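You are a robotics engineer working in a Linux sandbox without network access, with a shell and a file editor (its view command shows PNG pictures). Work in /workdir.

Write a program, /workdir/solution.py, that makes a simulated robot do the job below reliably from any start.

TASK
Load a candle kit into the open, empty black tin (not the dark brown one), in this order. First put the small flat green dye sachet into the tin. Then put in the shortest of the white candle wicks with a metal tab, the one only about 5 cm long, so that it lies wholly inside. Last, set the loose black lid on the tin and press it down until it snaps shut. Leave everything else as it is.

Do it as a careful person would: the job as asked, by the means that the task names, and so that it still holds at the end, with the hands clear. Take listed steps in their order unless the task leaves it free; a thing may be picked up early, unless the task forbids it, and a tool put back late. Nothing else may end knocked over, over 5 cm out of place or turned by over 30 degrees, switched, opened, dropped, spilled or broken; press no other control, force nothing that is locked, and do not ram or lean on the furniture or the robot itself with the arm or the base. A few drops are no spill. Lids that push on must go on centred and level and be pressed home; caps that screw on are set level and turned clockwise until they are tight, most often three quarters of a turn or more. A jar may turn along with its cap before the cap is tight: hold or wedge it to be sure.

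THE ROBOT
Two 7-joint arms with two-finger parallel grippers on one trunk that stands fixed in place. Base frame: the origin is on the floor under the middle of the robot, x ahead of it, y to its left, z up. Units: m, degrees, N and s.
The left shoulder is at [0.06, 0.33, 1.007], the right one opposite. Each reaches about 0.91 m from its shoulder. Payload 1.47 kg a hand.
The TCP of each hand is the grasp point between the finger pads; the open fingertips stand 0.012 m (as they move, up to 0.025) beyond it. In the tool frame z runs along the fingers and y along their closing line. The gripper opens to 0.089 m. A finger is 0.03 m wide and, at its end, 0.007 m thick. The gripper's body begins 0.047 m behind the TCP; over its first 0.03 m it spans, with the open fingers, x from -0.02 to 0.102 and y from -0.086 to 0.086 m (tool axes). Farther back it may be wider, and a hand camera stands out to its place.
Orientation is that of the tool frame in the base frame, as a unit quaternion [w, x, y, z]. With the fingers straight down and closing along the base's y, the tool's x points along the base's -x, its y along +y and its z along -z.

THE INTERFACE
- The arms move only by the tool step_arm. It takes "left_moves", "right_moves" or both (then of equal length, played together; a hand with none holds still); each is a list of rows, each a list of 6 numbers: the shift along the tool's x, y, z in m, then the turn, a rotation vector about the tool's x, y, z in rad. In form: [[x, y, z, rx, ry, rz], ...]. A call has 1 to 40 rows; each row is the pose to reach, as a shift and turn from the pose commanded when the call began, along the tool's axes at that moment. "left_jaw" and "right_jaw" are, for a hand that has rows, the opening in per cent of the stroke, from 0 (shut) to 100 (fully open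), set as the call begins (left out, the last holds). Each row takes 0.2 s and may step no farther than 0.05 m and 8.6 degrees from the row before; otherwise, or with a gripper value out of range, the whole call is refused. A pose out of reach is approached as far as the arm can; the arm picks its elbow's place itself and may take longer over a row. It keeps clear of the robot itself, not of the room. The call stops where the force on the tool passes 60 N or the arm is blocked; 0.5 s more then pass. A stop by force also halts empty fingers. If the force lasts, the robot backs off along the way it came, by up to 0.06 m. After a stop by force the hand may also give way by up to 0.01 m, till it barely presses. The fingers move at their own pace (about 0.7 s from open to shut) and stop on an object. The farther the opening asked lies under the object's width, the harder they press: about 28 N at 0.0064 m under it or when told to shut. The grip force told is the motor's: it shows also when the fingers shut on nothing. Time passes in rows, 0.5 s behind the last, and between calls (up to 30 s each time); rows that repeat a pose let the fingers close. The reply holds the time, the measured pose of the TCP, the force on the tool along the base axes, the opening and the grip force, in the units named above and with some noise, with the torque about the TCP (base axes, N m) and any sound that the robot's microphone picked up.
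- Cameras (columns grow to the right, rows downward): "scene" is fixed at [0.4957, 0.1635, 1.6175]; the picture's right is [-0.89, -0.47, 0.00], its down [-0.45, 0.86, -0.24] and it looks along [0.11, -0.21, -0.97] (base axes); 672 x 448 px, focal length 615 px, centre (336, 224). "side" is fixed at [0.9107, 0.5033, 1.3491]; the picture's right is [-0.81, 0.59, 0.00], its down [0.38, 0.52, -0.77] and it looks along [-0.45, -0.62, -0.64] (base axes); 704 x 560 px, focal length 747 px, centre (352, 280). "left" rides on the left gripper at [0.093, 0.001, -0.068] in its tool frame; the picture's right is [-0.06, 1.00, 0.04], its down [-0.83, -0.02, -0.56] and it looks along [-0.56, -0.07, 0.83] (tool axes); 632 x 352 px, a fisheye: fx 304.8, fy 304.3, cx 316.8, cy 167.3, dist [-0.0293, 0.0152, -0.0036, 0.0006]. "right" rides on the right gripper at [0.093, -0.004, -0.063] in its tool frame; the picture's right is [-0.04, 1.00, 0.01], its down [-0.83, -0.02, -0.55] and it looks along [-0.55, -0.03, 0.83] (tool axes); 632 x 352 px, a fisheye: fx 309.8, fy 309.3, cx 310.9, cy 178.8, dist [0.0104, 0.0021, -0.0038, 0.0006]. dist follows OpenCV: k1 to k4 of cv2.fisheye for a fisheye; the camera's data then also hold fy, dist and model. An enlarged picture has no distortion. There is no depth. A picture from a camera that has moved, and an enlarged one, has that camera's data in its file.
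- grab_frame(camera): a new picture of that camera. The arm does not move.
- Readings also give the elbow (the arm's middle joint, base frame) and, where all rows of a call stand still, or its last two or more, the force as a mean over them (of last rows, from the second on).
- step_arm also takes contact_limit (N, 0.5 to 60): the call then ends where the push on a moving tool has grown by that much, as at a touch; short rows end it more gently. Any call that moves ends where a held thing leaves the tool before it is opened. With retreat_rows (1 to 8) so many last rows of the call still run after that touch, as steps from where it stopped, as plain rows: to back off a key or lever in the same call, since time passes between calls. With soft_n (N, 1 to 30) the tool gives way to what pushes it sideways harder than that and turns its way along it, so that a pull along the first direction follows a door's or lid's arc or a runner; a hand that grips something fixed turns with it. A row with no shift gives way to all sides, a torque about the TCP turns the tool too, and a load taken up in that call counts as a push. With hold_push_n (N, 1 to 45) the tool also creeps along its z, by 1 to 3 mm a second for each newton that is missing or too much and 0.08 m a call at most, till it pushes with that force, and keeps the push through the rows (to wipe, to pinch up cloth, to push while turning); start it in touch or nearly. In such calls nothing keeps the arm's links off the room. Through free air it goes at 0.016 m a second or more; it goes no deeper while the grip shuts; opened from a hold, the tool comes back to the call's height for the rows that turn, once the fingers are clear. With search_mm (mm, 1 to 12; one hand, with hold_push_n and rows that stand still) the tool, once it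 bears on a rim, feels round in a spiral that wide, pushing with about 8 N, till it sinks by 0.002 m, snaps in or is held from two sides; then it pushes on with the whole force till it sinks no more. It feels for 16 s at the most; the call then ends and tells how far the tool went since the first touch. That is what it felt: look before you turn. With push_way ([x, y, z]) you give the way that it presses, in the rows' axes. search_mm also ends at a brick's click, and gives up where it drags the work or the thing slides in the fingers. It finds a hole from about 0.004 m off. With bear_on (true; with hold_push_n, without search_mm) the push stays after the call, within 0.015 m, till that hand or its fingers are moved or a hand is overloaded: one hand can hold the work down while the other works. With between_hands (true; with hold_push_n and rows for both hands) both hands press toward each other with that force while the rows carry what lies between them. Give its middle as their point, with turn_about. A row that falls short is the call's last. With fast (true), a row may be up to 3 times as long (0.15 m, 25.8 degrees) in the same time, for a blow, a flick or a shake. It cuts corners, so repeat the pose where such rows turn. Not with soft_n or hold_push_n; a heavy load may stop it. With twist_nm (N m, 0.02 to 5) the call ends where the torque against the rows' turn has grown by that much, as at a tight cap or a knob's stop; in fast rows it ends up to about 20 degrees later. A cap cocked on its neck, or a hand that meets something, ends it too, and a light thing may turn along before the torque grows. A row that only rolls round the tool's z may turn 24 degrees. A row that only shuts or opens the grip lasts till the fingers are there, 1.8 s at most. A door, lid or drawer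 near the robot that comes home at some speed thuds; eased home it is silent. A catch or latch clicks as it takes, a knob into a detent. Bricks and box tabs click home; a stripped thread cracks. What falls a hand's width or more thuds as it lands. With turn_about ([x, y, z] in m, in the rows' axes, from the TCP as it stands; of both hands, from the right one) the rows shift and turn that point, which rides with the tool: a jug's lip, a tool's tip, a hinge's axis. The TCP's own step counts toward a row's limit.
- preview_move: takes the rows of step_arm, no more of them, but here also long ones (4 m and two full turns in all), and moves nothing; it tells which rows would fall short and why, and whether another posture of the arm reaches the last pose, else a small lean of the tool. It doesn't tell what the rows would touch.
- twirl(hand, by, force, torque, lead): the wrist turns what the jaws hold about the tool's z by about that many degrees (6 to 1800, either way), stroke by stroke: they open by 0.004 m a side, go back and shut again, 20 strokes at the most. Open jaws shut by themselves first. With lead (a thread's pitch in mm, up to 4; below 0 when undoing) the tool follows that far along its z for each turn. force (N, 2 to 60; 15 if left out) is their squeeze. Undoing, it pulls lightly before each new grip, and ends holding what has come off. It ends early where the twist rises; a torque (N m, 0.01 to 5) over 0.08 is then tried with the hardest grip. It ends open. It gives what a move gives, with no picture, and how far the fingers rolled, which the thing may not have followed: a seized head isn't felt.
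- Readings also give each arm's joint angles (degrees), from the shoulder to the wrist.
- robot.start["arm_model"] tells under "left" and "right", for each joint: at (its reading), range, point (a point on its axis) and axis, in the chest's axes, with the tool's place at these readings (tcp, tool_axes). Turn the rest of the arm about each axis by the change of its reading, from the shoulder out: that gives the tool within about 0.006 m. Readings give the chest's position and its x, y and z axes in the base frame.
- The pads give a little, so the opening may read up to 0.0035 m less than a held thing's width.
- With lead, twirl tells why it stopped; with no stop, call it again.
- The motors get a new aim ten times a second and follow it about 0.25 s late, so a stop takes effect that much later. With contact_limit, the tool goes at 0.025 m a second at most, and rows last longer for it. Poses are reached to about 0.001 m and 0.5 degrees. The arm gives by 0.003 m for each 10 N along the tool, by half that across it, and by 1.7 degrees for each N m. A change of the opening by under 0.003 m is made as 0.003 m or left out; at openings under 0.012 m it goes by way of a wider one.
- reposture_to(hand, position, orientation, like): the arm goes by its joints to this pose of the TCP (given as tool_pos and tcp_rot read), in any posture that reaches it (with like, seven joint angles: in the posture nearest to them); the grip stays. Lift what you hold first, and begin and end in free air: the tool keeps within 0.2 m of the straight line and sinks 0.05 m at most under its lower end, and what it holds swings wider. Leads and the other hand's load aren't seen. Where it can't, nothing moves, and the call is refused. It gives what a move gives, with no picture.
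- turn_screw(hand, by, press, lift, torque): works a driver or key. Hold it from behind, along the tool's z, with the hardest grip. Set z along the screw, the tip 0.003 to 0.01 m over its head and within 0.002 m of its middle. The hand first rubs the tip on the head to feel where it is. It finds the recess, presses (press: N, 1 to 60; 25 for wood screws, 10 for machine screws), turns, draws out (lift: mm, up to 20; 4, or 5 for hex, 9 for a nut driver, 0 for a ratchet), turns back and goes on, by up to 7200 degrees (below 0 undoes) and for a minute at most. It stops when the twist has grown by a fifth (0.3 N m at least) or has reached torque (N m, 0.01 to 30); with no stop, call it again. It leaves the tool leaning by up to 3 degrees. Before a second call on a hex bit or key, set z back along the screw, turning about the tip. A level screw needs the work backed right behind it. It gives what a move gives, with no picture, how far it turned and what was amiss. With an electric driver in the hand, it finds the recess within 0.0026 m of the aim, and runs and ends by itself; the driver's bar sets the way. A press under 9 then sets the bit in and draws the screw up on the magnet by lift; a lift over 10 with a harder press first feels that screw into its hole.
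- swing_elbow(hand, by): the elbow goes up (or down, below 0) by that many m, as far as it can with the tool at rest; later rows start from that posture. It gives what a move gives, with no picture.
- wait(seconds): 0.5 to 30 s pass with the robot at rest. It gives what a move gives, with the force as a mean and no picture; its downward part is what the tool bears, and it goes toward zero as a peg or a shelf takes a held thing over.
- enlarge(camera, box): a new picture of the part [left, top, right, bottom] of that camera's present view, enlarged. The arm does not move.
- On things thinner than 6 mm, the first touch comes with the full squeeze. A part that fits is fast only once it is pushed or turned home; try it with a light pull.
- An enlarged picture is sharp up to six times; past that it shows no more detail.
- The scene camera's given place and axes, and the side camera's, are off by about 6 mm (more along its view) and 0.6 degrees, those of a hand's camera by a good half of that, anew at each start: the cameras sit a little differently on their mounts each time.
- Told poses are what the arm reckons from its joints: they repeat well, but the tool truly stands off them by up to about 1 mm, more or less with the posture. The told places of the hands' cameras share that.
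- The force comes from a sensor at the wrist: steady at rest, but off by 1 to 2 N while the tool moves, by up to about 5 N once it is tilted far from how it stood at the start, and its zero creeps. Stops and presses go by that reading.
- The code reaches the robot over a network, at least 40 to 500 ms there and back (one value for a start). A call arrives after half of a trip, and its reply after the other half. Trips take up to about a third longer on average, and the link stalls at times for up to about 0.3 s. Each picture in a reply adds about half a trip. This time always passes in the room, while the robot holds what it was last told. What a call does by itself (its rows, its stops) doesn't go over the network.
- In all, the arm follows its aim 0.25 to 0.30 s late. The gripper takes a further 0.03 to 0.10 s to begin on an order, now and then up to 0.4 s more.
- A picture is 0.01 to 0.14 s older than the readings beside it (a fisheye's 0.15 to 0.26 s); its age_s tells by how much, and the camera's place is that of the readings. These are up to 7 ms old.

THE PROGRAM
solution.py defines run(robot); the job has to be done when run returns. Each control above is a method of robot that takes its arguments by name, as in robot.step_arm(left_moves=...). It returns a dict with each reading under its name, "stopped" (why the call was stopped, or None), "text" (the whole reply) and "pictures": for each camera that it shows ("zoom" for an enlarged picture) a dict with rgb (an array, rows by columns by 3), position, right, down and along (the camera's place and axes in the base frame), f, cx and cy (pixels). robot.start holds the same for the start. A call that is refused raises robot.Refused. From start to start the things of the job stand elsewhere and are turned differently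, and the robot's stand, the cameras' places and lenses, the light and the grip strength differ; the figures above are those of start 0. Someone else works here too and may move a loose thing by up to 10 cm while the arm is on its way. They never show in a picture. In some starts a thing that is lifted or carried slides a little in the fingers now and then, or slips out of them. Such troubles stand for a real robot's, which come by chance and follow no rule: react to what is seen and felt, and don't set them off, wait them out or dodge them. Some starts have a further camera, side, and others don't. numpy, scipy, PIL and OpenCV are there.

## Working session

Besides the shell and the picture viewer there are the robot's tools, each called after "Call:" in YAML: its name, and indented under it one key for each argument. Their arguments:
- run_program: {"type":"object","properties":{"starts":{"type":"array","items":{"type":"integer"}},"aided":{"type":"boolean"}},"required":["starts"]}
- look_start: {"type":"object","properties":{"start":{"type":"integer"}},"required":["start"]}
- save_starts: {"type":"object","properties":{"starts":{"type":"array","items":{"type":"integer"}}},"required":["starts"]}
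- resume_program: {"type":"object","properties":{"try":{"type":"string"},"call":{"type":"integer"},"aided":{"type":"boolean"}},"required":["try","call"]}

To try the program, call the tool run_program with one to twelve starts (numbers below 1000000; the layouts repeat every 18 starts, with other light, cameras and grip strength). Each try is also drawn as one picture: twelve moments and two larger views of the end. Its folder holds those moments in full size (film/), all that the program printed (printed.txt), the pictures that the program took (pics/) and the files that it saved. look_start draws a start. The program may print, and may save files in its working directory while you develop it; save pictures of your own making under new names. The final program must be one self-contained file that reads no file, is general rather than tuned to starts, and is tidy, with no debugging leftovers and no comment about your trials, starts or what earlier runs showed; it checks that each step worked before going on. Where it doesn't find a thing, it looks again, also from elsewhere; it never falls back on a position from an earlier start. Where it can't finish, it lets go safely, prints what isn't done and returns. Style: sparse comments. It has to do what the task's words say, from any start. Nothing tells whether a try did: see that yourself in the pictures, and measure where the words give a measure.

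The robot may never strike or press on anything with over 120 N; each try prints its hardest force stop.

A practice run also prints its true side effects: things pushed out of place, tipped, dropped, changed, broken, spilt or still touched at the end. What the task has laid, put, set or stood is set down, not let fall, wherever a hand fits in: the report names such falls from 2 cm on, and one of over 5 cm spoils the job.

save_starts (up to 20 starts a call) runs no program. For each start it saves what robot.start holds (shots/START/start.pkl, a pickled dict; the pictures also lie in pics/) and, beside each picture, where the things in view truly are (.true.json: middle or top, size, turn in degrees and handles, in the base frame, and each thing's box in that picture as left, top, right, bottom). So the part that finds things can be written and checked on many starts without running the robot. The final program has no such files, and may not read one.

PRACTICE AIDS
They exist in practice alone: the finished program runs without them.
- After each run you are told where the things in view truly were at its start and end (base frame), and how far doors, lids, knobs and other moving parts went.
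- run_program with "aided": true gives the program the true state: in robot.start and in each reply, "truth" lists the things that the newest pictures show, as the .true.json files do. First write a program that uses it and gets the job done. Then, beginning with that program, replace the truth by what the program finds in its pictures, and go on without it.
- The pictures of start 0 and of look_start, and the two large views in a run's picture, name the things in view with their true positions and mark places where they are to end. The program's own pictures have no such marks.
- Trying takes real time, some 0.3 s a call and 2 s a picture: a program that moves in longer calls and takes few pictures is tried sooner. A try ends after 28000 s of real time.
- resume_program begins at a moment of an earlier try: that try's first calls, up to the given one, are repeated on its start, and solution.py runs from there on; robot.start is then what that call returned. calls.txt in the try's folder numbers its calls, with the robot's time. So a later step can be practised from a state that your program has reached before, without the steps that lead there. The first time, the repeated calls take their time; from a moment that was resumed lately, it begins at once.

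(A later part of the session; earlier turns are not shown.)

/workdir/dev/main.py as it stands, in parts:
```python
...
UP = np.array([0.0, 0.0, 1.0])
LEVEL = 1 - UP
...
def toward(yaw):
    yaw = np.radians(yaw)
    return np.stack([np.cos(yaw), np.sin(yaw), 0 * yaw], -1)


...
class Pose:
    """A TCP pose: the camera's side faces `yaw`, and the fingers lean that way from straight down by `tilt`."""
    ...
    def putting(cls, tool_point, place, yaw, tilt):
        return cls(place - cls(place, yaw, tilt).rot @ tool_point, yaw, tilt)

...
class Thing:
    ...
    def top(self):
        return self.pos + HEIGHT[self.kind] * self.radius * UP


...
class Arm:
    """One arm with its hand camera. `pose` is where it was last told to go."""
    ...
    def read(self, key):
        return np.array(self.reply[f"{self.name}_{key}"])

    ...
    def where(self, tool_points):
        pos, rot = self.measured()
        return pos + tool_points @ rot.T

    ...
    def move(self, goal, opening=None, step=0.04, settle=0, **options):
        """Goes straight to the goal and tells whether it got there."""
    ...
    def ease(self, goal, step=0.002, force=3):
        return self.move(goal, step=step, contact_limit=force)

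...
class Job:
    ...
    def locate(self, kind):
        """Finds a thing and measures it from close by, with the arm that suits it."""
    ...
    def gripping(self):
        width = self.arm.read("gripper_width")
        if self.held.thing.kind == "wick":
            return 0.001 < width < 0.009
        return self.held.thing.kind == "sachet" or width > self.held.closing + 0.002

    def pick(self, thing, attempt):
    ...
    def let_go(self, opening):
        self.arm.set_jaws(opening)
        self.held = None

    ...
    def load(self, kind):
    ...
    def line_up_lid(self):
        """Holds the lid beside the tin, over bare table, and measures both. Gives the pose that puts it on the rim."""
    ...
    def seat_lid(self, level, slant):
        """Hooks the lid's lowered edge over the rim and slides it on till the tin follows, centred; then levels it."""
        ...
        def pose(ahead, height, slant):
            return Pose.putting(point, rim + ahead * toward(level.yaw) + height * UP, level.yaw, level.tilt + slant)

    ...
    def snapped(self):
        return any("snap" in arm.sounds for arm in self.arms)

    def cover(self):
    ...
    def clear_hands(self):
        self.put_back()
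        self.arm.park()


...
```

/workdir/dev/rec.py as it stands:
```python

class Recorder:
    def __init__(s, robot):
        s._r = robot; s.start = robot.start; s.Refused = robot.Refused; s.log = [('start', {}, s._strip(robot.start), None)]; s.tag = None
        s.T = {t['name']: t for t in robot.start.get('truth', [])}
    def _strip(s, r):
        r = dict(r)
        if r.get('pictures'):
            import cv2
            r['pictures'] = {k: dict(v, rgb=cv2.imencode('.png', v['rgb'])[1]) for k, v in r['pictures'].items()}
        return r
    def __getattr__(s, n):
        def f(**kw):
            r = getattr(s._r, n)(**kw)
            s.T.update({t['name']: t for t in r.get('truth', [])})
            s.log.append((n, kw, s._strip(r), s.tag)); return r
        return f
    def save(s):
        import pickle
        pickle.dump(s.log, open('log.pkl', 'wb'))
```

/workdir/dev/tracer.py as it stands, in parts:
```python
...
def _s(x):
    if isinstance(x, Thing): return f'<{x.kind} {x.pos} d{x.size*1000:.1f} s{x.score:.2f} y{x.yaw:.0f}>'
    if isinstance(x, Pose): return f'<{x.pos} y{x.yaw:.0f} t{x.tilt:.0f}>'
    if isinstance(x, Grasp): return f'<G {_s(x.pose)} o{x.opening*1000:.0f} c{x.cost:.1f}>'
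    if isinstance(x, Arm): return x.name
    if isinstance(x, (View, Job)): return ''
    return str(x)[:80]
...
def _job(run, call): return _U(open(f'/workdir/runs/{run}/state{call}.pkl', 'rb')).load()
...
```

```bash
cd /workdir && cat > /tmp/g.py <<'E'
import glob,re,os
rows=[]
for d in sorted(glob.glob('runs/0*')):
    p=d+'/trace.txt'
    if not os.path.exists(p) or int(os.path.basename(d)[:3])<25: continue
    L=open(p).read().splitlines()
    for i,l in enumerate(L):
        if re.search(r' pick  <sachet',l):
            seg=[]
            for m in L[i+1:]:
                if ' is_inside' in m or re.search(r' pick  <',m): break
                seg.append(m)
            t='\n'.join(seg)
            g=re.search(r'pinch  <G .*?y(-?\d+) t(\d+)> o(\d+) c([\d.]+)',t)
            if not g: continue
            k=t.index('pinch  <G'); e=t.index('=pinch')
            ws=re.findall(r'e\[\s*\S+\s+\S+\s+(\S+?)\s*\] F\[.*?\] w([\d.]+)/([\d.]+)',t[k:e])
            size=re.search(r'd([\d.]+)',l).group(1)
            print(os.path.basename(d),'size',size,'t',g.group(2),'o',g.group(3),'c',g.group(4),ws[1:], 'pinch' , 'True' in t[e:e+20], 'LEFT' if 'left the tool' in t else '', 'placed' if '=place_sachet  -> True' in t else '')
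E
python3 /tmp/g.py
```

```text
025_start62 size 35.0 t 25 o 44 c 0.0 [('3.4', '14.4', '1.5')] pinch True  placed
025_start63 size 35.7 t 25 o 45 c 0.0 [('3.6', '15.0', '1.2')] pinch True  placed
025_start64 size 32.1 t 25 o 41 c 0.4 [('2.8', '10.9', '8.8')] pinch True  placed
025_start65 size 35.6 t 25 o 45 c 0.0 [('3.3', '12.0', '5.6')] pinch True  placed
025_start66 size 34.6 t 25 o 44 c 0.2 [('5.5', '13.2', '0.0')] pinch True  
025_start66 size 34.7 t 25 o 44 c 0.2 [('3.6', '14.0', '0.7')] pinch True  placed
025_start68 size 36.3 t 25 o 45 c 0.0 [('3.6', '12.3', '5.1')] pinch True  placed
025_start69 size 35.7 t 25 o 45 c 0.3 [('3.4', '12.0', '0.0')] pinch True  placed
025_start70 size 36.1 t 25 o 45 c 0.4 [('3.6', '12.0', '4.0')] pinch True  placed
025_start71 size 31.6 t 25 o 41 c 0.4 [('2.9', '10.8', '7.2')] pinch True  placed
027_start72 size 33.3 t 25 o 42 c 0.0 [('3.1', '13.5', '0.8')] pinch True  
027_start72 size 33.0 t 25 o 42 c 0.0 [('3.6', '13.5', '0.6')] pinch True  placed
027_start73 size 32.5 t 25 o 41 c 0.2 [('3.4', '11.2', '7.7')] pinch True  placed
027_start74 size 34.8 t 25 o 44 c 0.4 [('5.5', '15.2', '2.0')] pinch True  
027_start74 size 34.9 t 25 o 40 c 2.0 [('3.5', '12.4', '1.1')] pinch True  placed
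027_start75 size 32.0 t 25 o 41 c 0.0 [('3.', '10.3', '10.0')] pinch True  placed
027_start76 size 31.3 t 25 o 40 c 0.4 [('3.', '10.9', '10.1')] pinch True  placed
027_start77 size 31.1 t 25 o 40 c 0.0 [('3.1', '13.0', '1.8')] pinch True  placed
027_start78 size 31.1 t 25 o 40 c 0.0 [('2.9', '10.4', '7.6')] pinch True  placed
027_start79 size 33.2 t 25 o 42 c 0.4 [('5.3', '12.8', '0.0')] pinch True  
027_start79 size 32.8 t 25 o 38 c 2.0 [('3.', '9.5', '11.4')] pinch True  placed
027_start84 size 35.0 t 25 o 44 c 0.2 [('3.3', '11.5', '6.8')] pinch True  placed
027_start85 size 35.3 t 18 o 44 c 1.0 [('3.3', '11.6', '5.0')] pinch True  placed
030_start74 size 34.9 t 25 o 44 c 0.0 [('3.3', '14.8', '1.2')] pinch True  
030_start74 size 35.0 t 25 o 44 c 0.0 [('3.2', '12.4', '1.2')] pinch True  
030_start74 size 35.0 t 25 o 44 c 0.0 [('3.4', '11.6', '1.6')] pinch True  
030_start74 size 35.0 t 25 o 44 c 0.0 [('3.3', '14.4', '1.2')] pinch True  
030_start74 size 35.1 t 25 o 44 c 0.0 [('3.5', '11.6', '1.3')] pinch True  
030_start74 size 35.0 t 25 o 44 c 0.0 [('3.1', '11.6', '8.2')] pinch True  
030_start74 size 35.0 t 25 o 44 c 0.0 [('3.1', '14.0', '1.5')] pinch True  
030_start74 size 34.9 t 25 o 44 c 0.0 [('3.4', '12.4', '0.8')] pinch True  
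030_start74 size 35.0 t 25 o 44 c 0.0 [('3.2', '12.0', '3.8')] pinch True  
031_start103 size 35.7 t 25 o 41 c 1.0 [('2.9', '10.4', '10.1')] pinch True  placed
031_start121 size 35.1 t 25 o 40 c 1.0 [('3.', '10.4', '5.2')] pinch True  placed
031_start80 size 35.2 t 25 o 44 c 0.0 [('3.6', '15.6', '0.1'), ('3.3', '11.8', '20.6')] pinch True  placed
031_start81 size 36.4 t 25 o 45 c 0.0 [('3.4', '11.9', '4.3')] pinch True  placed
031_start82 size 32.1 t 18 o 41 c 0.7 [('3.2', '12.7', '0.7'), ('3.1', '10.7', '16.1')] pinch True  placed
031_start83 size 35.1 t 25 o 44 c 0.0 [('3.3', '13.9', '1.3'), ('3.2', '11.6', '17.4')] pinch True  placed
031_start86 size 36.3 t 25 o 45 c 0.0 [('3.8', '16.3', '0.1'), ('3.5', '12.2', '16.8')] pinch True  placed
031_start87 size 35.7 t 25 o 40 c 1.0 [('4.3', '10.8', '11.3')] pinch True  placed
031_start88 size 36.1 t 25 o 45 c 0.0 [('3.3', '15.2', '0.0'), ('3.2', '12.0', '19.7')] pinch True  placed
031_start89 size 31.7 t 25 o 41 c 0.0 [('2.9', '10.8', '9.5')] pinch True  placed
031_start90 size 33.2 t 25 o 42 c 0.0 [('3.1', '10.9', '2.3')] pinch True  placed
038_start100 size 32.2 t 25 o 41 c 0.0 [('2.8', '10.6', '8.4')] pinch True  placed
038_start101 size 35.5 t 25 o 44 c 0.0 [('3.2', '12.0', '0.0'), ('3.2', '12.0', '19.1')] pinch True  placed
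038_start102 size 34.8 t 25 o 44 c 0.0 [('3.', '11.6', '6.4')] pinch True  placed
038_start91 size 32.8 t 25 o 42 c 0.0 [('3.', '10.7', '7.9')] pinch True  placed
038_start92 size 34.7 t 25 o 44 c 0.0 [('3.5', '13.4', '0.9'), ('3.5', '11.5', '17.8')] pinch True  placed
038_start93 size 31.6 t 25 o 41 c 0.0 [('3.', '12.3', '1.8'), ('2.8', '10.8', '16.7')] pinch True  placed
038_start95 size 30.9 t 25 o 40 c 0.0 [('2.8', '12.7', '1.5'), ('2.8', '10.3', '16.6')] pinch True  placed
038_start96 size 31.2 t 25 o 40 c 0.0 [('2.9', '10.4', '11.4')] pinch True  placed
038_start97 size 32.8 t 25 o 38 c 1.0 [('2.5', '11.6', '0.6'), ('2.4', '9.5', '18.1')] pinch True  placed
038_start98 size 35.2 t 25 o 44 c 0.0 [('3.4', '11.5', '4.3')] pinch True  placed
038_start99 size 36.1 t 25 o 45 c 0.0 [('3.6', '14.5', '0.4'), ('3.3', '12.0', '17.2')] pinch True  placed
041_start104 size 36.0 t 25 o 45 c 0.0 [('3.7', '15.2', '1.2'), ('3.6', '12.0', '21.8')] pinch True  placed
041_start105 size 35.4 t 25 o 40 c 1.0 [('2.9', '11.2', '2.0')] pinch True LEFT 
041_start105 size 35.6 t 25 o 40 c 1.0 [('3.7', '10.4', '5.0')] pinch True  placed
041_start106 size 36.3 t 25 o 45 c 0.0 [('6.2', '14.9', '1.0'), ('7.2', '8.9', '3.7')] pinch False  
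041_start106 size 36.3 t 25 o 45 c 0.0 [('3.8', '12.0', '4.6')] pinch True  placed
041_start107 size 32.0 t 25 o 41 c 0.0 [('3.', '10.9', '11.0')] pinch True LEFT 
041_start107 size 31.9 t 25 o 41 c 0.0 [('3.4', '10.9', '4.2')] pinch True  placed
041_start108 size 32.7 t 25 o 42 c 0.0 [('2.9', '13.6', '1.2'), ('2.8', '10.8', '16.3')] pinch True  placed
041_start109 size 33.0 t 25 o 42 c 0.0 [('3.1', '13.6', '0.6'), ('3.1', '10.8', '18.3')] pinch True  placed
041_start110 size 34.8 t 25 o 44 c 0.0 [('3.3', '14.0', '0.3'), ('3.3', '11.5', '17.8')] pinch True  placed
041_start111 size 31.7 t 25 o 41 c 0.0 [('2.6', '10.9', '9.9')] pinch True  placed
041_start112 size 31.5 t 25 o 37 c 1.0 [('2.8', '10.5', '1.5'), ('2.8', '9.2', '16.6')] pinch True  placed
041_start113 size 30.9 t 25 o 40 c 0.0 [('2.8', '10.5', '5.1')] pinch True  placed
041_start114 size 30.8 t 25 o 40 c 0.0 [('3.', '12.8', '2.2')] pinch True  placed
041_start115 size 32.8 t 18 o 38 c 1.7 [('2.4', '11.2', '0.1'), ('2.7', '9.6', '18.1')] pinch True  placed
```

```bash
cd /workdir && cat dev/mk.sh; cat dev/x6.py; cat dev/tracer.py; ls runs/041_start113 | head -40
```

```text
cd /workdir; cat dev/main.py dev/rec.py dev/tracer.py $1 > solution.py; python -c "import solution"
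def _sync(job, robot, name=None):
    for arm in job.arms:
        arm.reply = robot.start
        if arm.name == (name or job.arm.name):
            job.arm = arm
            pos, arm.rot = arm.measured(); arm.pose = Pose(pos, heading(arm.rot[:, 0]), np.degrees(np.arcsin(arm.rot[2, 0])))
def _find(robot, cands):
    import pickle
    for run, call in cands:
        r = pickle.load(open(f'/workdir/runs/{run}/log.pkl', 'rb'))[call][2]
        if np.allclose(r['pictures']['zoom']['position'], robot.start['pictures']['zoom']['position'], atol=0.004) if 'zoom' in robot.start['pictures'] else any(np.allclose(r['pictures']['zoom']['position'], p['position'], atol=0.004) for p in robot.start['pictures'].values()):
            return _job(run, call)
def _run(robot):
    job = _job('038_start91', 68)
    gs = Job.grasps
    Job.grasps = lambda s, a, t: [g for g in gs(s, a, t) if g.pose.tilt == 15]
    job.load('wick'); w = job.known['wick']
    print(find_crumbs(job.look_down(w.pos), w))
    job.clear_hands()


np.set_printoptions(precision=4, suppress=True, linewidth=200)
def _s(x):
    if isinstance(x, Thing): return f'<{x.kind} {x.pos} d{x.size*1000:.1f} s{x.score:.2f} y{x.yaw:.0f}>'
    if isinstance(x, Pose): return f'<{x.pos} y{x.yaw:.0f} t{x.tilt:.0f}>'
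    if isinstance(x, Grasp): return f'<G {_s(x.pose)} o{x.opening*1000:.0f} c{x.cost:.1f}>'
    if isinstance(x, Arm): return x.name
    if isinstance(x, (View, Job)): return ''
    return str(x)[:80]
_D = [0]; _R = []; _LOG = []
def _out(t): _LOG.append(f'{len(_R[0].log)-1:3d} ' + ' ' * _D[0] + t)
def _wrap(f, name, pre=True):
    def g(*a, **k):
        args = ' '.join(_s(x) for x in a)
        if pre: _out(f'{name} {args}'); old = _R[0].tag; _R[0].tag = name
        _D[0] += 1
        try: r = f(*a, **k)
        finally: _D[0] -= 1
        if pre: _R[0].tag = old
        if r is not None: _out(f'={name} {"" if pre else args} -> {_s(r)}')
        return r
    return g
for _n in 'survey locate inspect confirm pick reach_for drag_clear seat_lid pinch clasp put_back carry_over_tin place_sachet place_wick tuck_in is_inside line_up_lid place_lid check_lid take_off press set_table'.split():
    if hasattr(Job, _n): setattr(Job, _n, _wrap(getattr(Job, _n), _n))
_fr = fit_round; _fw = _wrap(fit_round, 'fit', False)
fit_round = lambda v, t, *a, **k: (_fr if t.slope else _fw)(v, t, *a, **k)
fit_askew = _wrap(fit_askew, 'lean', False)
_move = Arm.move
def _m(s, goal, *a, **k):
    r = _move(s, goal, *a, **k)
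    _out(f'. {s.name[0]} {_s(goal)} e{((s.read("tool_pos")-goal.pos)*1000).round(1)} F{s.read("force")} w{s.read("gripper_width")*1000:.1f}/{s.read("grip_force")} {s.reply.get("heard","")} {"" if r else "STOP "+str(s.reply["stopped"])[28:70]}')
    return r
Arm.move = _m
_run = run
def run(robot):
    r = Recorder(robot); _R[:] = [r]
    try: _run(r)
    finally:
        r.save(); open('trace.txt', 'w').write('\n'.join(_LOG) + '\n')
        print('calls', len(r.log), 'picks', sum(' pick ' in l for l in _LOG), 'lineups', sum(' line_up_lid' in l for l in _LOG), 'presses', sum(' press ' in l for l in _LOG), 'tucks', sum(' tuck_in' in l for l in _LOG), 'drags', sum(' drag_clear' in l for l in _LOG))
import pickle as _pk
class _P(_pk.Pickler):
    def persistent_id(s, o):
        if isinstance(o, Recorder): return 'robot'
        if isinstance(o, type) and o in (Job, Arm, View, Thing, Pose, Grasp): return o.__name__
class _U(_pk.Unpickler):
    def persistent_load(s, k): return _R[0] if k == 'robot' else globals()[k]
def _keep(f):
    def g(job, *a):
        _P(open(f'state{len(_R[0].log)-1}.pkl', 'wb')).dump(job); return f(job, *a)
    return g
Job.load = _keep(Job.load); Job.shut = _keep(Job.shut); Job.cover = _keep(Job.cover)
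def _job(run, call): return _U(open(f'/workdir/runs/{run}/state{call}.pkl', 'rb')).load()
def _T(n): 
    t = _R[0].T.get({'tin': 'black tin', 'lid': 'black tin lid', 'wick': 'very short tabbed candle wick', 'sachet': 'green dye sachet'}[n])
    return t and f"{n} {t['centre']} y{t['yaw']} t{t['tilt']} z{t['foot_top_z']}"
calls.txt
film
film.png
log.pkl
pics
printed.txt
solution.py
state174.pkl
state25.pkl
state44.pkl
state92.pkl
trace.txt
```

```bash
cd /workdir && cat dev/rec.py && cat > dev/x7.py <<'E'
def _rel(job):
    T = _R[0].T
    t, l = T.get('black tin'), T.get('black tin lid')
    if not (t and l): return 'n/a'
    d = (np.array(l['centre']) - np.array(t['centre'])) * 1000
    y = job.arm.pose.yaw
    return f"along {d @ toward(y):.1f} side {d @ toward(y + 90):.1f} up {d[2]:.1f} lidtilt {l['tilt']} tintilt {t['tilt']} tin {t['centre']} sizes {t.get('size')} {l.get('size')}"
def _run(robot):
    job = _job('041_start113', 92)
    seat = Job.seat_lid
    def s(self, level, slant):
        mv = Arm.move
        def m(a, goal, *x, **k):
            r = mv(a, goal, *x, **k)
            print('  ', _s(goal), r, a.read('force'), _rel(self))
            return r
        Arm.move = m
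        try: r = seat(self, level, slant)
        finally: Arm.move = mv
        print('seat', slant, r)
        return r
    Job.seat_lid = s
    job.cover()
    job.clear_hands()
E
sh dev/mk.sh dev/x7.py
```

```text
class Recorder:
    def __init__(s, robot):
        s._r = robot; s.start = robot.start; s.Refused = robot.Refused; s.log = [('start', {}, s._strip(robot.start), None)]; s.tag = None
        s.T = {t['name']: t for t in robot.start.get('truth', [])}
    def _strip(s, r):
        r = dict(r)
        if r.get('pictures'):
            import cv2
            r['pictures'] = {k: dict(v, rgb=cv2.imencode('.png', v['rgb'])[1]) for k, v in r['pictures'].items()}
        return r
    def __getattr__(s, n):
        def f(**kw):
            r = getattr(s._r, n)(**kw)
            s.T.update({t['name']: t for t in r.get('truth', [])})
            s.log.append((n, kw, s._strip(r), s.tag)); return r
        return f
    def save(s):
        import pickle
        pickle.dump(s.log, open('log.pkl', 'wb'))
```

Call:
resume_program:
  try: "041_start113"
  call: 92
  aided: true

```text
start 113: the program ran to its end; ended at 221 s after 30 calls; force stops 0; side effects: none; picture: runs/042_start113/film.png
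truly, at the start (base frame, m): green dye sachet middle [0.622, 0.064, 0.678], turned -63.0 degrees; black tin middle [0.583, -0.041, 0.693], turned 41.0 degrees; very short tabbed candle wick middle [0.646, 0.109, 0.68], turned 81.0 degrees; dark blue rag middle [0.68, -0.267, 0.683], its own corners [[0.598, -0.21, 0.679], [0.641, -0.196, 0.68], [0.767, -0.272, 0.679], [0.745, -0.229, 0.679]], 55% lying open; scale power key middle [0.671, 0.247, 0.697], slid to -0.0 (shut 0.0, open 0.001); scale tare key middle [0.676, 0.229, 0.697], slid to -0.0 (shut 0.0, open 0.001); scale unit key middle [0.682, 0.212, 0.697], slid to -0.0 (shut 0.0, open 0.001); black tin lid middle [0.774, -0.163, 0.682], turned -90.0 degrees
truly, at the end (base frame, m): green dye sachet middle [0.582, -0.042, 0.681], turned -59.0 degrees; black tin middle [0.582, -0.042, 0.693], turned 44.0 degrees; very short tabbed candle wick middle [0.582, -0.038, 0.684], turned 141.0 degrees; dark blue rag middle [0.68, -0.267, 0.683], its own corners [[0.598, -0.21, 0.679], [0.641, -0.196, 0.68], [0.767, -0.272, 0.679], [0.745, -0.229, 0.679]], 55% lying open
truly, parts that move: scale power key slides from 0 (shut) to 1 (open) mm: -0 at the start, -0 to -0 on the way, -0 at the end; scale tare key slides from 0 (shut) to 1 (open) mm: -0 at the start, -0 to -0 on the way, -0 at the end; scale unit key slides from 0 (shut) to 1 (open) mm: -0 at the start, -0 to -0 on the way, -0 at the end; thermometer power key slides from 0 (shut) to 1 (open) mm: -0 at the start, -0 to -0 on the way, -0 at the end
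   <[ 0.5847 -0.053   0.7502] y104 t40> True [ 0.2 -0.5 -0.1] along -8.2 side -0.0 up 37.0 lidtilt 12 tintilt 0 tin [0.582, -0.041, 0.693] sizes [0.06, 0.06, 0.033] [0.063, 0.062, 0.011]
   <[ 0.5847 -0.053   0.7302] y104 t40> False [ 0.2 -0.2 -0.1] along -8.2 side 0.0 up 21.0 lidtilt 12 tintilt 0 tin [0.582, -0.041, 0.693] sizes [0.06, 0.06, 0.033] [0.063, 0.062, 0.011]
   <[ 0.5847 -0.0528  0.7343] y104 t40> True [-0.2  0.  -0.2] along -9.2 side 0.3 up 22.0 lidtilt 12 tintilt 0 tin [0.582, -0.041, 0.693] sizes [0.06, 0.06, 0.033] [0.063, 0.062, 0.011]
   <[ 0.5826 -0.0443  0.7343] y104 t40> True [ 0.  -0.2 -0.1] along -1.9 side 0.5 up 22.0 lidtilt 12 tintilt 0 tin [0.582, -0.04, 0.693] sizes [0.06, 0.06, 0.033] [0.063, 0.062, 0.011]
   <[ 0.5806 -0.0362  0.7295] y104 t28> True [-0.1 -0.4 -0.1] along 0.0 side 0.0 up 17.0 lidtilt 0 tintilt 0 tin [0.581, -0.038, 0.693] sizes [0.06, 0.06, 0.033] [0.063, 0.062, 0.011]
   <[ 0.5807 -0.0367  0.7195] y104 t28> False [-0.3 -0.6  0.2] along 0.0 side 0.0 up 14.0 lidtilt 0 tintilt 0 tin [0.581, -0.038, 0.693] sizes [0.06, 0.06, 0.033] [0.063, 0.062, 0.011]
seat 12 True
calls 31 picks 1 lineups 1 presses 0 tucks 0 drags 0
```

```bash
cd /workdir && cat > dev/x7.py <<'E'
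def _rel(job):
    T = _R[0].T
    t, l = T.get('black tin'), T.get('black tin lid')
    if not (t and l): return 'n/a'
    d = (np.array(l['centre']) - np.array(t['centre'])) * 1000
    y = job.arm.pose.yaw
    return f"al {d @ toward(y):.1f} side {d @ toward(y + 90):.1f} up {d[2]:.0f} lt {l['tilt']} tt {t['tilt']}"
def _run(robot):
    job = _job('041_start113', 92)
    seat = Job.seat_lid
    def s(self, level, slant):
        mv = Arm.move; out = []
        def m(a, goal, *x, **k):
            r = mv(a, goal, *x, **k)
            out.append(f"   t{a.pose.tilt:.0f} {int(r)} Fz {a.read('force')[2]} {_rel(self)}")
            return r
        Arm.move = m
        try: r = seat(self, level, slant)
        finally: Arm.move = mv
        print('seat', slant, r, len(out), 'w', self.arm.read('gripper_width'), self.arm.read('grip_force'))
        if len(out) > 6: print('\n'.join(out[1:]))
        return r
    Job.seat_lid = s
    job.pick(job.locate('lid'), 0)
    arm, grasp, home = job.arm, job.held, job.known['tin'].pos.copy()
    for i in range(10):
        level = job.line_up_lid()
        if job.seat_lid(level, 12):
            arm.move(arm.pose + 0.001 * UP)
            arm.ease(arm.pose + (home - arm.where(grasp.point)) * LEVEL)
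            job.known["tin"].pos[:2] = arm.where(grasp.point)[:2]
        arm.move(arm.pose + 0.02 * UP, step=0.005)
        if job.snapped(): break
    job.clear_hands()
E
sh dev/mk.sh dev/x7.py
```

```text
(no output)
```

Call:
resume_program:
  try: "041_start113"
  call: 92
  aided: true

```text
start 113: the program ran to its end; ended at 235 s after 36 calls; force stops 0; side effects: tin black was pushed out of place; picture: runs/043_start113/film.png
truly, at the start (base frame, m): green dye sachet middle [0.622, 0.064, 0.678], turned -63.0 degrees; black tin middle [0.583, -0.041, 0.693], turned 41.0 degrees; very short tabbed candle wick middle [0.646, 0.109, 0.68], turned 81.0 degrees; dark blue rag middle [0.68, -0.267, 0.683], its own corners [[0.598, -0.21, 0.679], [0.641, -0.196, 0.68], [0.767, -0.272, 0.679], [0.745, -0.229, 0.679]], 55% lying open; scale power key middle [0.671, 0.247, 0.697], slid to -0.0 (shut 0.0, open 0.001); scale tare key middle [0.676, 0.229, 0.697], slid to -0.0 (shut 0.0, open 0.001); scale unit key middle [0.682, 0.212, 0.697], slid to -0.0 (shut 0.0, open 0.001); black tin lid middle [0.774, -0.163, 0.682], turned -90.0 degrees
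truly, at the end (base frame, m): green dye sachet middle [0.776, -0.161, 0.681], turned -175.0 degrees; black tin middle [0.774, -0.163, 0.693], turned -74.0 degrees; very short tabbed candle wick middle [0.778, -0.163, 0.684], turned 25.0 degrees; dark blue rag middle [0.68, -0.267, 0.683], its own corners [[0.598, -0.21, 0.679], [0.641, -0.196, 0.68], [0.767, -0.272, 0.679], [0.745, -0.229, 0.679]], 55% lying open
truly, parts that move: scale power key slides from 0 (shut) to 1 (open) mm: -0 at the start, -0 to -0 on the way, -0 at the end; scale tare key slides from 0 (shut) to 1 (open) mm: -0 at the start, -0 to -0 on the way, -0 at the end; scale unit key slides from 0 (shut) to 1 (open) mm: -0 at the start, -0 to -0 on the way, -0 at the end; thermometer power key slides from 0 (shut) to 1 (open) mm: -0 at the start, -0 to -0 on the way, -0 at the end; thermometer unit key slides from 0 (shut) to 1 (open) mm: -0 at the start, -0 to -0 on the way, -0 at the end
seat 12 True 6 w 0.0612 27.2
calls 37 picks 1 lineups 1 presses 0 tucks 0 drags 0
```

```bash
cd /workdir && cat > dev/x7.py <<'E'
def _rel(job):
    T = _R[0].T
    t, l = T.get('black tin'), T.get('black tin lid')
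    if not (t and l): return 'n/a'
    d = (np.array(l['centre']) - np.array(t['centre'])) * 1000
    y = job.arm.pose.yaw
    return f"al {d @ toward(y):.1f} side {d @ toward(y + 90):.1f} up {d[2]:.0f} lt {l['tilt']} tt {t['tilt']}"
def _seat(self, level, slant):
    arm, point, rim = self.arm, self.held.point, self.known["tin"].top
    def pose(ahead, height, slant):
        return Pose.putting(point, rim + ahead * toward(level.yaw) + height * UP, level.yaw, level.tilt + slant)
    def height():
        return arm.where(point)[2] - rim[2]
    if not (arm.move(pose(-0.007, 0.015, slant), step=0.012) and self.gripping()):
        return False
    arm.ease(pose(-0.007, -0.005, slant), 0.001, 1.5)
    for ahead in (0.002, 0.006, 0.01):
        if height() > 0.005 or not self.gripping():
            return False
        clear, slant = height() + 0.001, arm.pose.tilt - level.tilt
        arm.move(arm.pose + 0.001 * UP)
        arm.ease(pose(ahead, clear, slant), 0.001, 4)
        arm.ease(pose(ahead + 0.003, -0.005, 0), 0.001, 4)
        if height() < -0.004:
            return True
    return False
def _run(robot):
    job = _job('041_start113', 92)
    def s(self, level, slant):
        mv = Arm.move; out = []
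        def m(a, goal, *x, **k):
            r = mv(a, goal, *x, **k)
            out.append(f"   t{a.pose.tilt:.0f} {int(r)} Fz {a.read('force')[2]} h {1000 * (a.where(self.held.point)[2] - self.known['tin'].top[2]):.1f} {_rel(self)}")
            return r
        Arm.move = m
        try: r = _seat(self, level, slant)
        finally: Arm.move = mv
        print('seat', slant, r, len(out), 'w', self.arm.read('gripper_width'), self.arm.read('grip_force'))
        print('\n'.join(out[1:] if len(out) > 5 else out[1:4:2]))
        return r
    job.pick(job.locate('lid'), 0)
    arm, grasp, home = job.arm, job.held, job.known['tin'].pos.copy()
    for i in range(10):
        level = job.line_up_lid()
        if s(job, level, 12):
            arm.move(arm.pose + 0.001 * UP)
            arm.ease(arm.pose + (home - arm.where(grasp.point)) * LEVEL)
            job.known["tin"].pos[:2] = arm.where(grasp.point)[:2]
        if job.snapped(): job.let_go(grasp.opening); break
        arm.move(arm.pose + 0.02 * UP, step=0.005)
    job.clear_hands()
E
sh dev/mk.sh dev/x7.py
```

```text
(no output)
```

Call:
resume_program:
  try: "041_start113"
  call: 92
  aided: true

```text
start 113: the program ran to its end; ended at 451 s after 167 calls; force stops 0; side effects: none; picture: runs/044_start113/film.png
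truly, at the start (base frame, m): green dye sachet middle [0.622, 0.064, 0.678], turned -63.0 degrees; black tin middle [0.583, -0.041, 0.693], turned 41.0 degrees; very short tabbed candle wick middle [0.646, 0.109, 0.68], turned 81.0 degrees; dark blue rag middle [0.68, -0.267, 0.683], its own corners [[0.598, -0.21, 0.679], [0.641, -0.196, 0.68], [0.767, -0.272, 0.679], [0.745, -0.229, 0.679]], 55% lying open; scale power key middle [0.671, 0.247, 0.697], slid to -0.0 (shut 0.0, open 0.001); scale tare key middle [0.676, 0.229, 0.697], slid to -0.0 (shut 0.0, open 0.001); scale unit key middle [0.682, 0.212, 0.697], slid to -0.0 (shut 0.0, open 0.001); black tin lid middle [0.774, -0.163, 0.682], turned -90.0 degrees
truly, at the end (base frame, m): green dye sachet middle [0.576, -0.038, 0.681], turned -50.0 degrees; black tin middle [0.581, -0.04, 0.693], turned 53.0 degrees; very short tabbed candle wick middle [0.58, -0.036, 0.685], turned 151.0 degrees; dark blue rag middle [0.68, -0.267, 0.683], its own corners [[0.598, -0.21, 0.679], [0.641, -0.196, 0.68], [0.767, -0.272, 0.679], [0.745, -0.229, 0.679]], 55% lying open
truly, parts that move: scale power key slides from 0 (shut) to 1 (open) mm: -0 at the start, -0 to -0 on the way, -0 at the end; scale tare key slides from 0 (shut) to 1 (open) mm: -0 at the start, -0 to -0 on the way, -0 at the end; scale unit key slides from 0 (shut) to 1 (open) mm: -0 at the start, -0 to -0 on the way, -0 at the end; thermometer power key slides from 0 (shut) to 1 (open) mm: -0 at the start, -0 to -0 on the way, -0 at the end; thermometer unit key slides from 0 (shut) to 1 (open) mm: -0 at the start, -0 to -0 on the way, -0 at the end
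.7 al 0.0 side 0.0 up 21 lt 8 tt 0
   t35 1 Fz -0.4 h -1.8 al -1.0 side 0.2 up 21 lt 7 tt 0
   t35 1 Fz -0.5 h -1.6 al -0.2 side -1.0 up 21 lt 7 tt 0
   t28 1 Fz -0.5 h -6.3 al 0.0 side 0.0 up 16 lt 0 tt 0
seat 12 True 5 w 0.0612 27.2
   t39 0 Fz 0.3 h -2.4 al -9.2 side 0.2 up 20 lt 12 tt 0
   t39 1 Fz -0.6 h -1.3 al -1.0 side 0.2 up 21 lt 12 tt 0
seat 12 True 11 w 0.0612 27.5
   t40 0 Fz -0.2 h -2.8 al -8.2 side -0.0 up 20 lt 15 tt 0
   t40 1 Fz -0.4 h -1.3 al -8.2 side -0.0 up 22 lt 15 tt 0
   t40 1 Fz -0.6 h -1.6 al -2.2 side -0.5 up 21 lt 15 tt 0
   t29 0 Fz 0.5 h -2.9 al -1.0 side 0.2 up 19 lt 5 tt 2
   t29 1 Fz 0.3 h -2.9 al -1.2 side -0.7 up 19 lt 5 tt 1
   t29 1 Fz -0.3 h -2.9 al -1.0 side 0.2 up 20 lt 5 tt 0
   t29 0 Fz 1.5 h -3.0 al -1.0 side 0.3 up 18 lt 5 tt 3
   t29 1 Fz 0.2 h -2.6 al -1.9 side 0.5 up 19 lt 4 tt 1
   t29 1 Fz -0.6 h -2.7 al -0.2 side -1.0 up 20 lt 4 tt 0
   t28 1 Fz -0.5 h -5.3 al 1.0 side -0.2 up 18 lt 3 tt 0
seat 12 True 11 w 0.0612 27.1
   t39 0 Fz -0.2 h -2.5 al -9.2 side 0.2 up 20 lt 15 tt 0
   t39 1 Fz -0.3 h -1.4 al -9.2 side 0.2 up 21 lt 15 tt 0
   t39 1 Fz -0.7 h -1.6 al -1.9 side 0.5 up 21 lt 15 tt 0
   t29 0 Fz 1.6 h -2.4 al -1.2 side -0.7 up 19 lt 5 tt 2
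   t29 1 Fz 2.2 h -2.4 al -1.2 side -0.7 up 19 lt 5 tt 2
   t29 1 Fz 2.4 h -2.6 al -0.2 side -1.0 up 19 lt 5 tt 2
   t29 0 Fz -0.3 h -3.7 al 0.0 side 0.0 up 19 lt 4 tt 0
   t29 1 Fz -0.4 h -3.7 al -0.7 side 1.2 up 19 lt 4 tt 0
   t29 1 Fz -0.7 h -3.2 al 0.7 side -1.2 up 19 lt 4 tt 0
   t28 1 Fz -0.3 h -5.7 al 0.0 side 0.0 up 17 lt 3 tt 0
seat 12 True 11 w 0.0612 27.0
   t40 0 Fz -0.2 h -2.9 al -10.2 side 0.5 up 20 lt 16 tt 0
   t40 1 Fz -0.6 h -1.6 al -10.2 side 0.5 up 21 lt 15 tt 0
   t40 1 Fz -0.5 h -2.1 al -1.9 side 0.5 up 21 lt 15 tt 0
   t29 0 Fz 2.2 h -2.7 al -1.2 side -0.7 up 19 lt 5 tt 3
   t29 1 Fz 2.4 h -2.7 al -1.2 side -0.7 up 19 lt 5 tt 2
   t29 1 Fz 2.3 h -2.7 al -1.0 side 0.2 up 19 lt 5 tt 2
   t29 0 Fz 2.9 h -2.9 al -1.0 side 0.2 up 18 lt 4 tt 4
   t29 1 Fz 2.9 h -2.5 al -1.0 side 0.2 up 19 lt 4 tt 1
   t29 1 Fz 2.7 h -2.7 al 0.0 side 0.0 up 18 lt 4 tt 5
   t28 1 Fz -0.2 h -6.7 al 0.0 side 0.0 up 16 lt 3 tt 0
seat 12 True 5 w 0.0612 27.3
   t39 0 Fz 0.4 h -2.6 al -10.4 side -0.5 up 20 lt 15 tt 0
   t39 1 Fz -0.1 h -1.6 al -1.9 side 0.5 up 21 lt 15 tt 0
seat 12 True 5 w 0.0612 27.3
   t40 0 Fz 0.1 h -2.9 al -8.2 side -0.0 up 20 lt 16 tt 0
   t40 1 Fz -0.5 h -2.1 al -1.9 side 0.5 up 21 lt 16 tt 0
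calls 168 picks 1 lineups 10 presses 0 tucks 0 drags 0
```

```bash
cd /workdir && head -42 runs/044_start113/printed.txt
```

```text
seat 12 True 11 w 0.0612 28.0
   t40 0 Fz -0.4 h -0.2 al -8.5 side -1.0 up 22 lt 13 tt 0
   t40 1 Fz -0.4 h 1.1 al -8.5 side -1.0 up 23 lt 13 tt 0
   t40 1 Fz -0.1 h 0.7 al -1.0 side 0.2 up 23 lt 13 tt 0
   t32 0 Fz 2.3 h -0.6 al -1.0 side 0.2 up 20 lt 5 tt 2
   t32 1 Fz 2.6 h -0.8 al -1.0 side 0.2 up 20 lt 5 tt 2
   t32 1 Fz 2.4 h -0.6 al -1.0 side 0.2 up 20 lt 5 tt 2
   t30 0 Fz 2.5 h -0.2 al -1.0 side 0.2 up 21 lt 3 tt 1
   t30 1 Fz 1.1 h -0.4 al -1.2 side -0.7 up 22 lt 3 tt 0
   t30 1 Fz -0.3 h -0.6 al 0.2 side 1.0 up 21 lt 3 tt 0
   t28 1 Fz -0.2 h -6.6 al 0.0 side 0.0 up 16 lt 1 tt 0
seat 12 True 8 w 0.0612 27.7
   t40 0 Fz 0.1 h -1.5 al -9.2 side 0.2 up 21 lt 13 tt 0
   t40 1 Fz -0.3 h -0.6 al -9.2 side 0.2 up 22 lt 13 tt 0
   t40 1 Fz -0.4 h -0.7 al -2.2 side -0.5 up 22 lt 13 tt 0
   t31 0 Fz 1.7 h -1.9 al -1.0 side 0.2 up 20 lt 3 tt 1
   t31 1 Fz 2.6 h -1.7 al -1.0 side 0.2 up 20 lt 3 tt 1
   t31 1 Fz 1.9 h -1.8 al 1.0 side -0.2 up 18 lt 3 tt 6
   t28 1 Fz -0.3 h -6.9 al 0.0 side 0.0 up 16 lt 1 tt 0
seat 12 True 8 w 0.0612 27.0
   t40 0 Fz 0.2 h -2.2 al -9.2 side 0.2 up 21 lt 13 tt 0
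   t40 1 Fz -0.3 h -1.3 al -9.2 side 0.2 up 22 lt 13 tt 0
   t40 1 Fz -0.7 h -1.4 al -1.0 side 0.2 up 22 lt 13 tt 0
   t31 0 Fz -0.5 h -2.2 al 0.0 side 0.0 up 21 lt 4 tt 0
   t31 1 Fz -0.5 h -1.1 al -1.0 side 0.2 up 22 lt 4 tt 0
   t31 1 Fz -0.3 h -1.4 al 0.2 side 1.0 up 22 lt 4 tt 0
   t28 1 Fz -0.5 h -5.6 al 0.0 side 0.0 up 17 lt 1 tt 0
seat 12 True 8 w 0.0612 27.1
   t40 0 Fz 0.0 h -2.1 al -8.2 side -0.0 up 20 lt 13 tt 0
   t40 1 Fz -0.7 h -1.2 al -8.2 side -0.0 up 21 lt 13 tt 0
   t40 1 Fz -0.4 h -1.2 al -1.0 side 0.2 up 21 lt 13 tt 0
   t35 0 Fz -0.5 h -1.7 al 0.0 side 0.0 up 21 lt 8 tt 0
   t35 1 Fz -0.4 h -1.8 al -1.0 side 0.2 up 21 lt 7 tt 0
   t35 1 Fz -0.5 h -1.6 al -0.2 side -1.0 up 21 lt 7 tt 0
   t28 1 Fz -0.5 h -6.3 al 0.0 side 0.0 up 16 lt 0 tt 0
seat 12 True 5 w 0.0612 27.2
   t39 0 Fz 0.3 h -2.4 al -9.2 side 0.2 up 20 lt 12 tt 0
   t39 1 Fz -0.6 h -1.3 al -1.0 side 0.2 up 21 lt 12 tt 0
seat 12 True 11 w 0.0612 27.5
   t40 0 Fz -0.2 h -2.8 al -8.2 side -0.0 up 20 lt 15 tt 0
   t40 1 Fz -0.4 h -1.3 al -8.2 side -0.0 up 22 lt 15 tt 0
   t40 1 Fz -0.6 h -1.6 al -2.2 side -0.5 up 21 lt 15 tt 0
```

```bash
cd /workdir && python3 - <<'E'
s=open('dev/x7.py').read()
a=s.index("    for ahead in (0.002, 0.006, 0.01):"); b=s.index("def _run(robot):")
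s=s[:a]+'''    clear = height() + 0.001
    for ahead in (0.003, 0.007, 0.011):
        if clear > 0.006 or not self.gripping():
            return False
        arm.move(arm.pose + max(clear - height(), 0.0015) * UP)
        arm.ease(pose(ahead, clear, slant / 2), 0.001, 4)
        arm.ease(pose(ahead + 0.003, clear - 0.0055, 0), 0.001, 4)
        if height() < clear - 0.0045:
            return True
    return False
'''+s[b:]
s=s.replace("print('\\n'.join(out[1:] if len(out) > 5 else out[1:4:2]))","print('\\n'.join(out[1:] if len(out) > 5 else out[3:]))")
open('dev/x8.py','w').write(s)
E
sh dev/mk.sh dev/x8.py
```

```text
(no output)
```

Call:
resume_program:
  try: "041_start113"
  call: 92
  aided: true

```text
start 113: the program ran to its end; ended at 424 s after 143 calls; force stops 0; side effects: none; picture: runs/045_start113/film.png
truly, at the start (base frame, m): green dye sachet middle [0.622, 0.064, 0.678], turned -63.0 degrees; black tin middle [0.583, -0.041, 0.693], turned 41.0 degrees; very short tabbed candle wick middle [0.646, 0.109, 0.68], turned 81.0 degrees; dark blue rag middle [0.68, -0.267, 0.683], its own corners [[0.598, -0.21, 0.679], [0.641, -0.196, 0.68], [0.767, -0.272, 0.679], [0.745, -0.229, 0.679]], 55% lying open; scale power key middle [0.671, 0.247, 0.697], slid to -0.0 (shut 0.0, open 0.001); scale tare key middle [0.676, 0.229, 0.697], slid to -0.0 (shut 0.0, open 0.001); scale unit key middle [0.682, 0.212, 0.697], slid to -0.0 (shut 0.0, open 0.001); black tin lid middle [0.774, -0.163, 0.682], turned -90.0 degrees
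truly, at the end (base frame, m): green dye sachet middle [0.58, -0.034, 0.681], turned -51.0 degrees; black tin middle [0.582, -0.04, 0.693], turned 52.0 degrees; very short tabbed candle wick middle [0.582, -0.035, 0.685], turned 142.0 degrees; dark blue rag middle [0.68, -0.267, 0.683], its own corners [[0.598, -0.21, 0.679], [0.641, -0.196, 0.68], [0.767, -0.272, 0.679], [0.745, -0.229, 0.679]], 55% lying open
truly, parts that move: scale power key slides from 0 (shut) to 1 (open) mm: -0 at the start, -0 to -0 on the way, -0 at the end; scale tare key slides from 0 (shut) to 1 (open) mm: -0 at the start, -0 to -0 on the way, -0 at the end; scale unit key slides from 0 (shut) to 1 (open) mm: -0 at the start, -0 to -0 on the way, -0 at the end; thermometer power key slides from 0 (shut) to 1 (open) mm: -0 at the start, -0 to -0 on the way, -0 at the end; thermometer unit key slides from 0 (shut) to 1 (open) mm: -0 at the start, -0 to -0 on the way, -0 at the end
seat 12 True 5 w 0.0612 28.2
   t34 1 Fz -0.4 h -0.6 al -1.0 side 0.2 up 22 lt 6 tt 0
   t28 1 Fz -0.2 h -6.5 al 1.0 side -0.2 up 16 lt 0 tt 0
seat 12 True 5 w 0.0612 27.8
   t34 1 Fz -0.4 h -1.3 al -1.9 side 0.5 up 21 lt 6 tt 0
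   t28 1 Fz -0.2 h -6.1 al 0.0 side 0.0 up 17 lt 0 tt 0
seat 12 True 11 w 0.0612 27.3
   t40 0 Fz 0.4 h -1.7 al -8.0 side 1.0 up 21 lt 12 tt 0
   t40 1 Fz -0.5 h -0.9 al -8.2 side 0.1 up 22 lt 12 tt 0
   t34 1 Fz -0.7 h -0.4 al -1.2 side -0.7 up 22 lt 6 tt 0
   t31 0 Fz 2.0 h -1.6 al 0.0 side 0.0 up 20 lt 3 tt 2
   t31 1 Fz 1.0 h -1.1 al 0.0 side 0.0 up 21 lt 2 tt 0
   t34 1 Fz 0.1 h -1.2 al 0.0 side 0.0 up 21 lt 5 tt 0
   t31 0 Fz 1.6 h -1.4 al 0.0 side 0.0 up 19 lt 3 tt 3
   t31 1 Fz 1.1 h -1.0 al 0.0 side 0.0 up 20 lt 2 tt 2
   t34 1 Fz -0.6 h -2.2 al 0.0 side 0.0 up 20 lt 5 tt 0
   t28 1 Fz 0.0 h -7.5 al 0.0 side 0.0 up 15 lt 1 tt 0
seat 12 True 8 w 0.0612 27.4
   t39 0 Fz 0.1 h -1.5 al -8.0 side 1.0 up 21 lt 11 tt 0
   t39 1 Fz 0.2 h -0.0 al -8.0 side 1.0 up 22 lt 11 tt 0
   t34 1 Fz -0.4 h -0.6 al -0.2 side -1.0 up 22 lt 6 tt 0
   t31 0 Fz -0.4 h -2.0 al 0.0 side 0.0 up 21 lt 3 tt 0
   t31 1 Fz -0.7 h -1.5 al -1.2 side -0.7 up 21 lt 2 tt 0
   t34 1 Fz -0.4 h -1.3 al 0.0 side 0.0 up 21 lt 5 tt 0
   t28 1 Fz -0.6 h -6.9 al 0.0 side 0.0 up 16 lt 1 tt 0
seat 12 True 5 w 0.0612 27.4
   t34 1 Fz -0.4 h -0.5 al 0.2 side 1.0 up 22 lt 6 tt 0
   t28 1 Fz -0.1 h -6.3 al 0.0 side 0.0 up 16 lt 2 tt 0
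seat 12 True 5 w 0.0612 27.4
   t34 1 Fz -0.4 h -0.3 al 0.0 side 0.0 up 22 lt 4 tt 0
   t28 1 Fz -0.5 h -6.3 al 0.0 side 0.0 up 16 lt 2 tt 0
seat 12 True 5 w 0.0612 27.9
   t34 1 Fz -0.3 h -1.0 al 1.0 side -0.2 up 21 lt 4 tt 0
   t28 1 Fz -0.7 h -5.7 al 0.0 side 0.0 up 17 lt 2 tt 0
seat 12 True 5 w 0.0612 27.5
   t34 1 Fz -0.5 h -1.2 al 0.0 side 0.0 up 22 lt 4 tt 0
   t28 1 Fz -0.4 h -6.1 al -1.0 side 0.2 up 17 lt 2 tt 0
seat 12 True 5 w 0.0612 27.8
   t34 1 Fz -0.4 h -1.0 al 1.0 side -0.2 up 22 lt 4 tt 0
   t28 1 Fz -0.7 h -6.2 al 0.0 side 0.0 up 16 lt 2 tt 0
seat 12 True 5 w 0.0612 27.6
   t34 1 Fz -0.2 h -0.3 al 0.0 side 0.0 up 22 lt 4 tt 0
   t28 1 Fz -0.3 h -6.1 al 0.0 side 0.0 up 16 lt 2 tt 0
calls 144 picks 1 lineups 10 presses 0 tucks 0 drags 0
```

```bash
cd /workdir && ls runs/041_start110/*.pkl runs/041_start107/*.pkl runs/038_start95/*.pkl runs/031_start88/*.pkl; cat > dev/x9.py <<'E'
def _seat(self, level, slant, B):
    arm, point, rim = self.arm, self.held.point, self.known["tin"].top
    def pose(ahead, height, slant):
        return Pose.putting(point, rim + ahead * toward(level.yaw) + height * UP, level.yaw, level.tilt + slant)
    def height():
        return arm.where(point)[2] - rim[2]
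    if not (arm.move(pose(-0.007, 0.015, slant), step=0.012) and self.gripping()):
        return 0
    arm.ease(pose(-0.007, -0.005, slant), 0.001, 1.5)
    c0 = clear = height() + 0.001
    for n, ahead in enumerate((0.002, 0.006, 0.01)):
        if B:
            ahead += 0.001
            arm.move(arm.pose + max(clear - height(), 0.0015) * UP)
            arm.ease(pose(ahead, clear, slant - 6), 0.001, 4)
        else:
            clear, slant = height() + 0.001, arm.pose.tilt - level.tilt
            arm.move(arm.pose + 0.001 * UP)
            arm.ease(pose(ahead, clear, slant), 0.001, 4)
        arm.ease(pose(ahead + 0.003, c0 - 0.0055, 0), 0.001, 4)
        if height() < c0 - 0.0045:
            return n + 1
    return 0
def _run(robot):
    import pickle
    for run, call in _CANDS:
        r = pickle.load(open(f'/workdir/runs/{run}/log.pkl', 'rb'))[call][2]
        if any(np.allclose(r['pictures']['zoom']['position'], p['position'], atol=0.0015) for p in robot.start['pictures'].values()):
            break
    else:
        return print('no match')
    job = _job(run, call)
    job.pick(job.locate('lid'), 0)
    arm, grasp, home = job.arm, job.held, job.known['tin'].pos.copy()
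    res = {0: [], 1: []}
    for i in range(14):
        level = job.line_up_lid()
        if level is None: break
        n = _seat(job, level, 12, i % 2)
        res[i % 2].append((n, _R[0].T['black tin lid']['tilt'], round(1000 * (_R[0].T['black tin lid']['centre'][2] - _R[0].T['black tin']['centre'][2]))))
        if n:
            arm.move(arm.pose + 0.001 * UP)
            arm.ease(arm.pose + (home - arm.where(grasp.point)) * LEVEL)
            job.known["tin"].pos[:2] = arm.where(grasp.point)[:2]
        if job.snapped(): job.let_go(grasp.opening); break
        arm.move(arm.pose + 0.02 * UP, step=0.005)
    print(run, 'A', res[0], '\nB', res[1])
    job.clear_hands()
import glob as _g
_CANDS = [(r, sorted(int(p.split('state')[1][:-4]) for p in _g.glob(f'/workdir/runs/{r}/state*.pkl'))[2]) for r in ('041_start110', '041_start107', '038_start95')]
E
sh dev/mk.sh dev/x9.py; python3 -c "import solution; print(solution._CANDS)"
```

```text
runs/031_start88/log.pkl
runs/031_start88/state104.pkl
runs/031_start88/state158.pkl
runs/031_start88/state36.pkl
runs/031_start88/state80.pkl
runs/038_start95/log.pkl
runs/038_start95/state104.pkl
runs/038_start95/state150.pkl
runs/038_start95/state36.pkl
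runs/038_start95/state56.pkl
runs/041_start107/log.pkl
runs/041_start107/state112.pkl
runs/041_start107/state145.pkl
runs/041_start107/state25.pkl
runs/041_start107/state85.pkl
runs/041_start110/log.pkl
runs/041_start110/state129.pkl
runs/041_start110/state25.pkl
runs/041_start110/state69.pkl
runs/041_start110/state96.pkl
[('041_start110', 96), ('041_start107', 112), ('038_start95', 104)]
```

Call:
resume_program:
  try: "041_start110"
  call: 96
  aided: true

```text
start 110: the program ran to its end; ended at 526 s after 178 calls; force stops 0; side effects: none; picture: runs/046_start110/film.png
truly, at the start (base frame, m): green dye sachet middle [0.684, -0.02, 0.768], turned 29.0 degrees; black tin middle [0.665, -0.13, 0.785], turned 48.0 degrees; very short tabbed candle wick middle [0.622, 0.077, 0.77], turned 2.0 degrees
truly, at the end (base frame, m): green dye sachet middle [0.659, -0.131, 0.772], turned 77.0 degrees; black tin middle [0.665, -0.129, 0.785], turned 49.0 degrees; very short tabbed candle wick middle [0.662, -0.138, 0.775], turned -28.0 degrees
truly, parts that move: thermometer unit key slides from 0 (shut) to 1 (open) mm: -0 at the start, -0 to -0 on the way, -0 at the end; scale unit key slides from 0 (shut) to 1 (open) mm: -0 at the start, -0 to -0 on the way, -0 at the end; scale tare key slides from 0 (shut) to 1 (open) mm: -0 at the start, -0 to -0 on the way, -0 at the end; scale power key slides from 0 (shut) to 1 (open) mm: -0 at the start, -0 to -0 on the way, -0 at the end
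041_start110 A [(2, 0, 17), (1, 1, 20), (1, 0, 19), (1, 0, 19), (1, 0, 19), (1, 0, 19), (1, 0, 20)] 
B [(1, 0, 19), (1, 0, 19), (1, 0, 19), (1, 0, 19), (1, 0, 19), (1, 0, 20), (1, 0, 19)]
calls 179 picks 1 lineups 14 presses 0 tucks 0 drags 0
```

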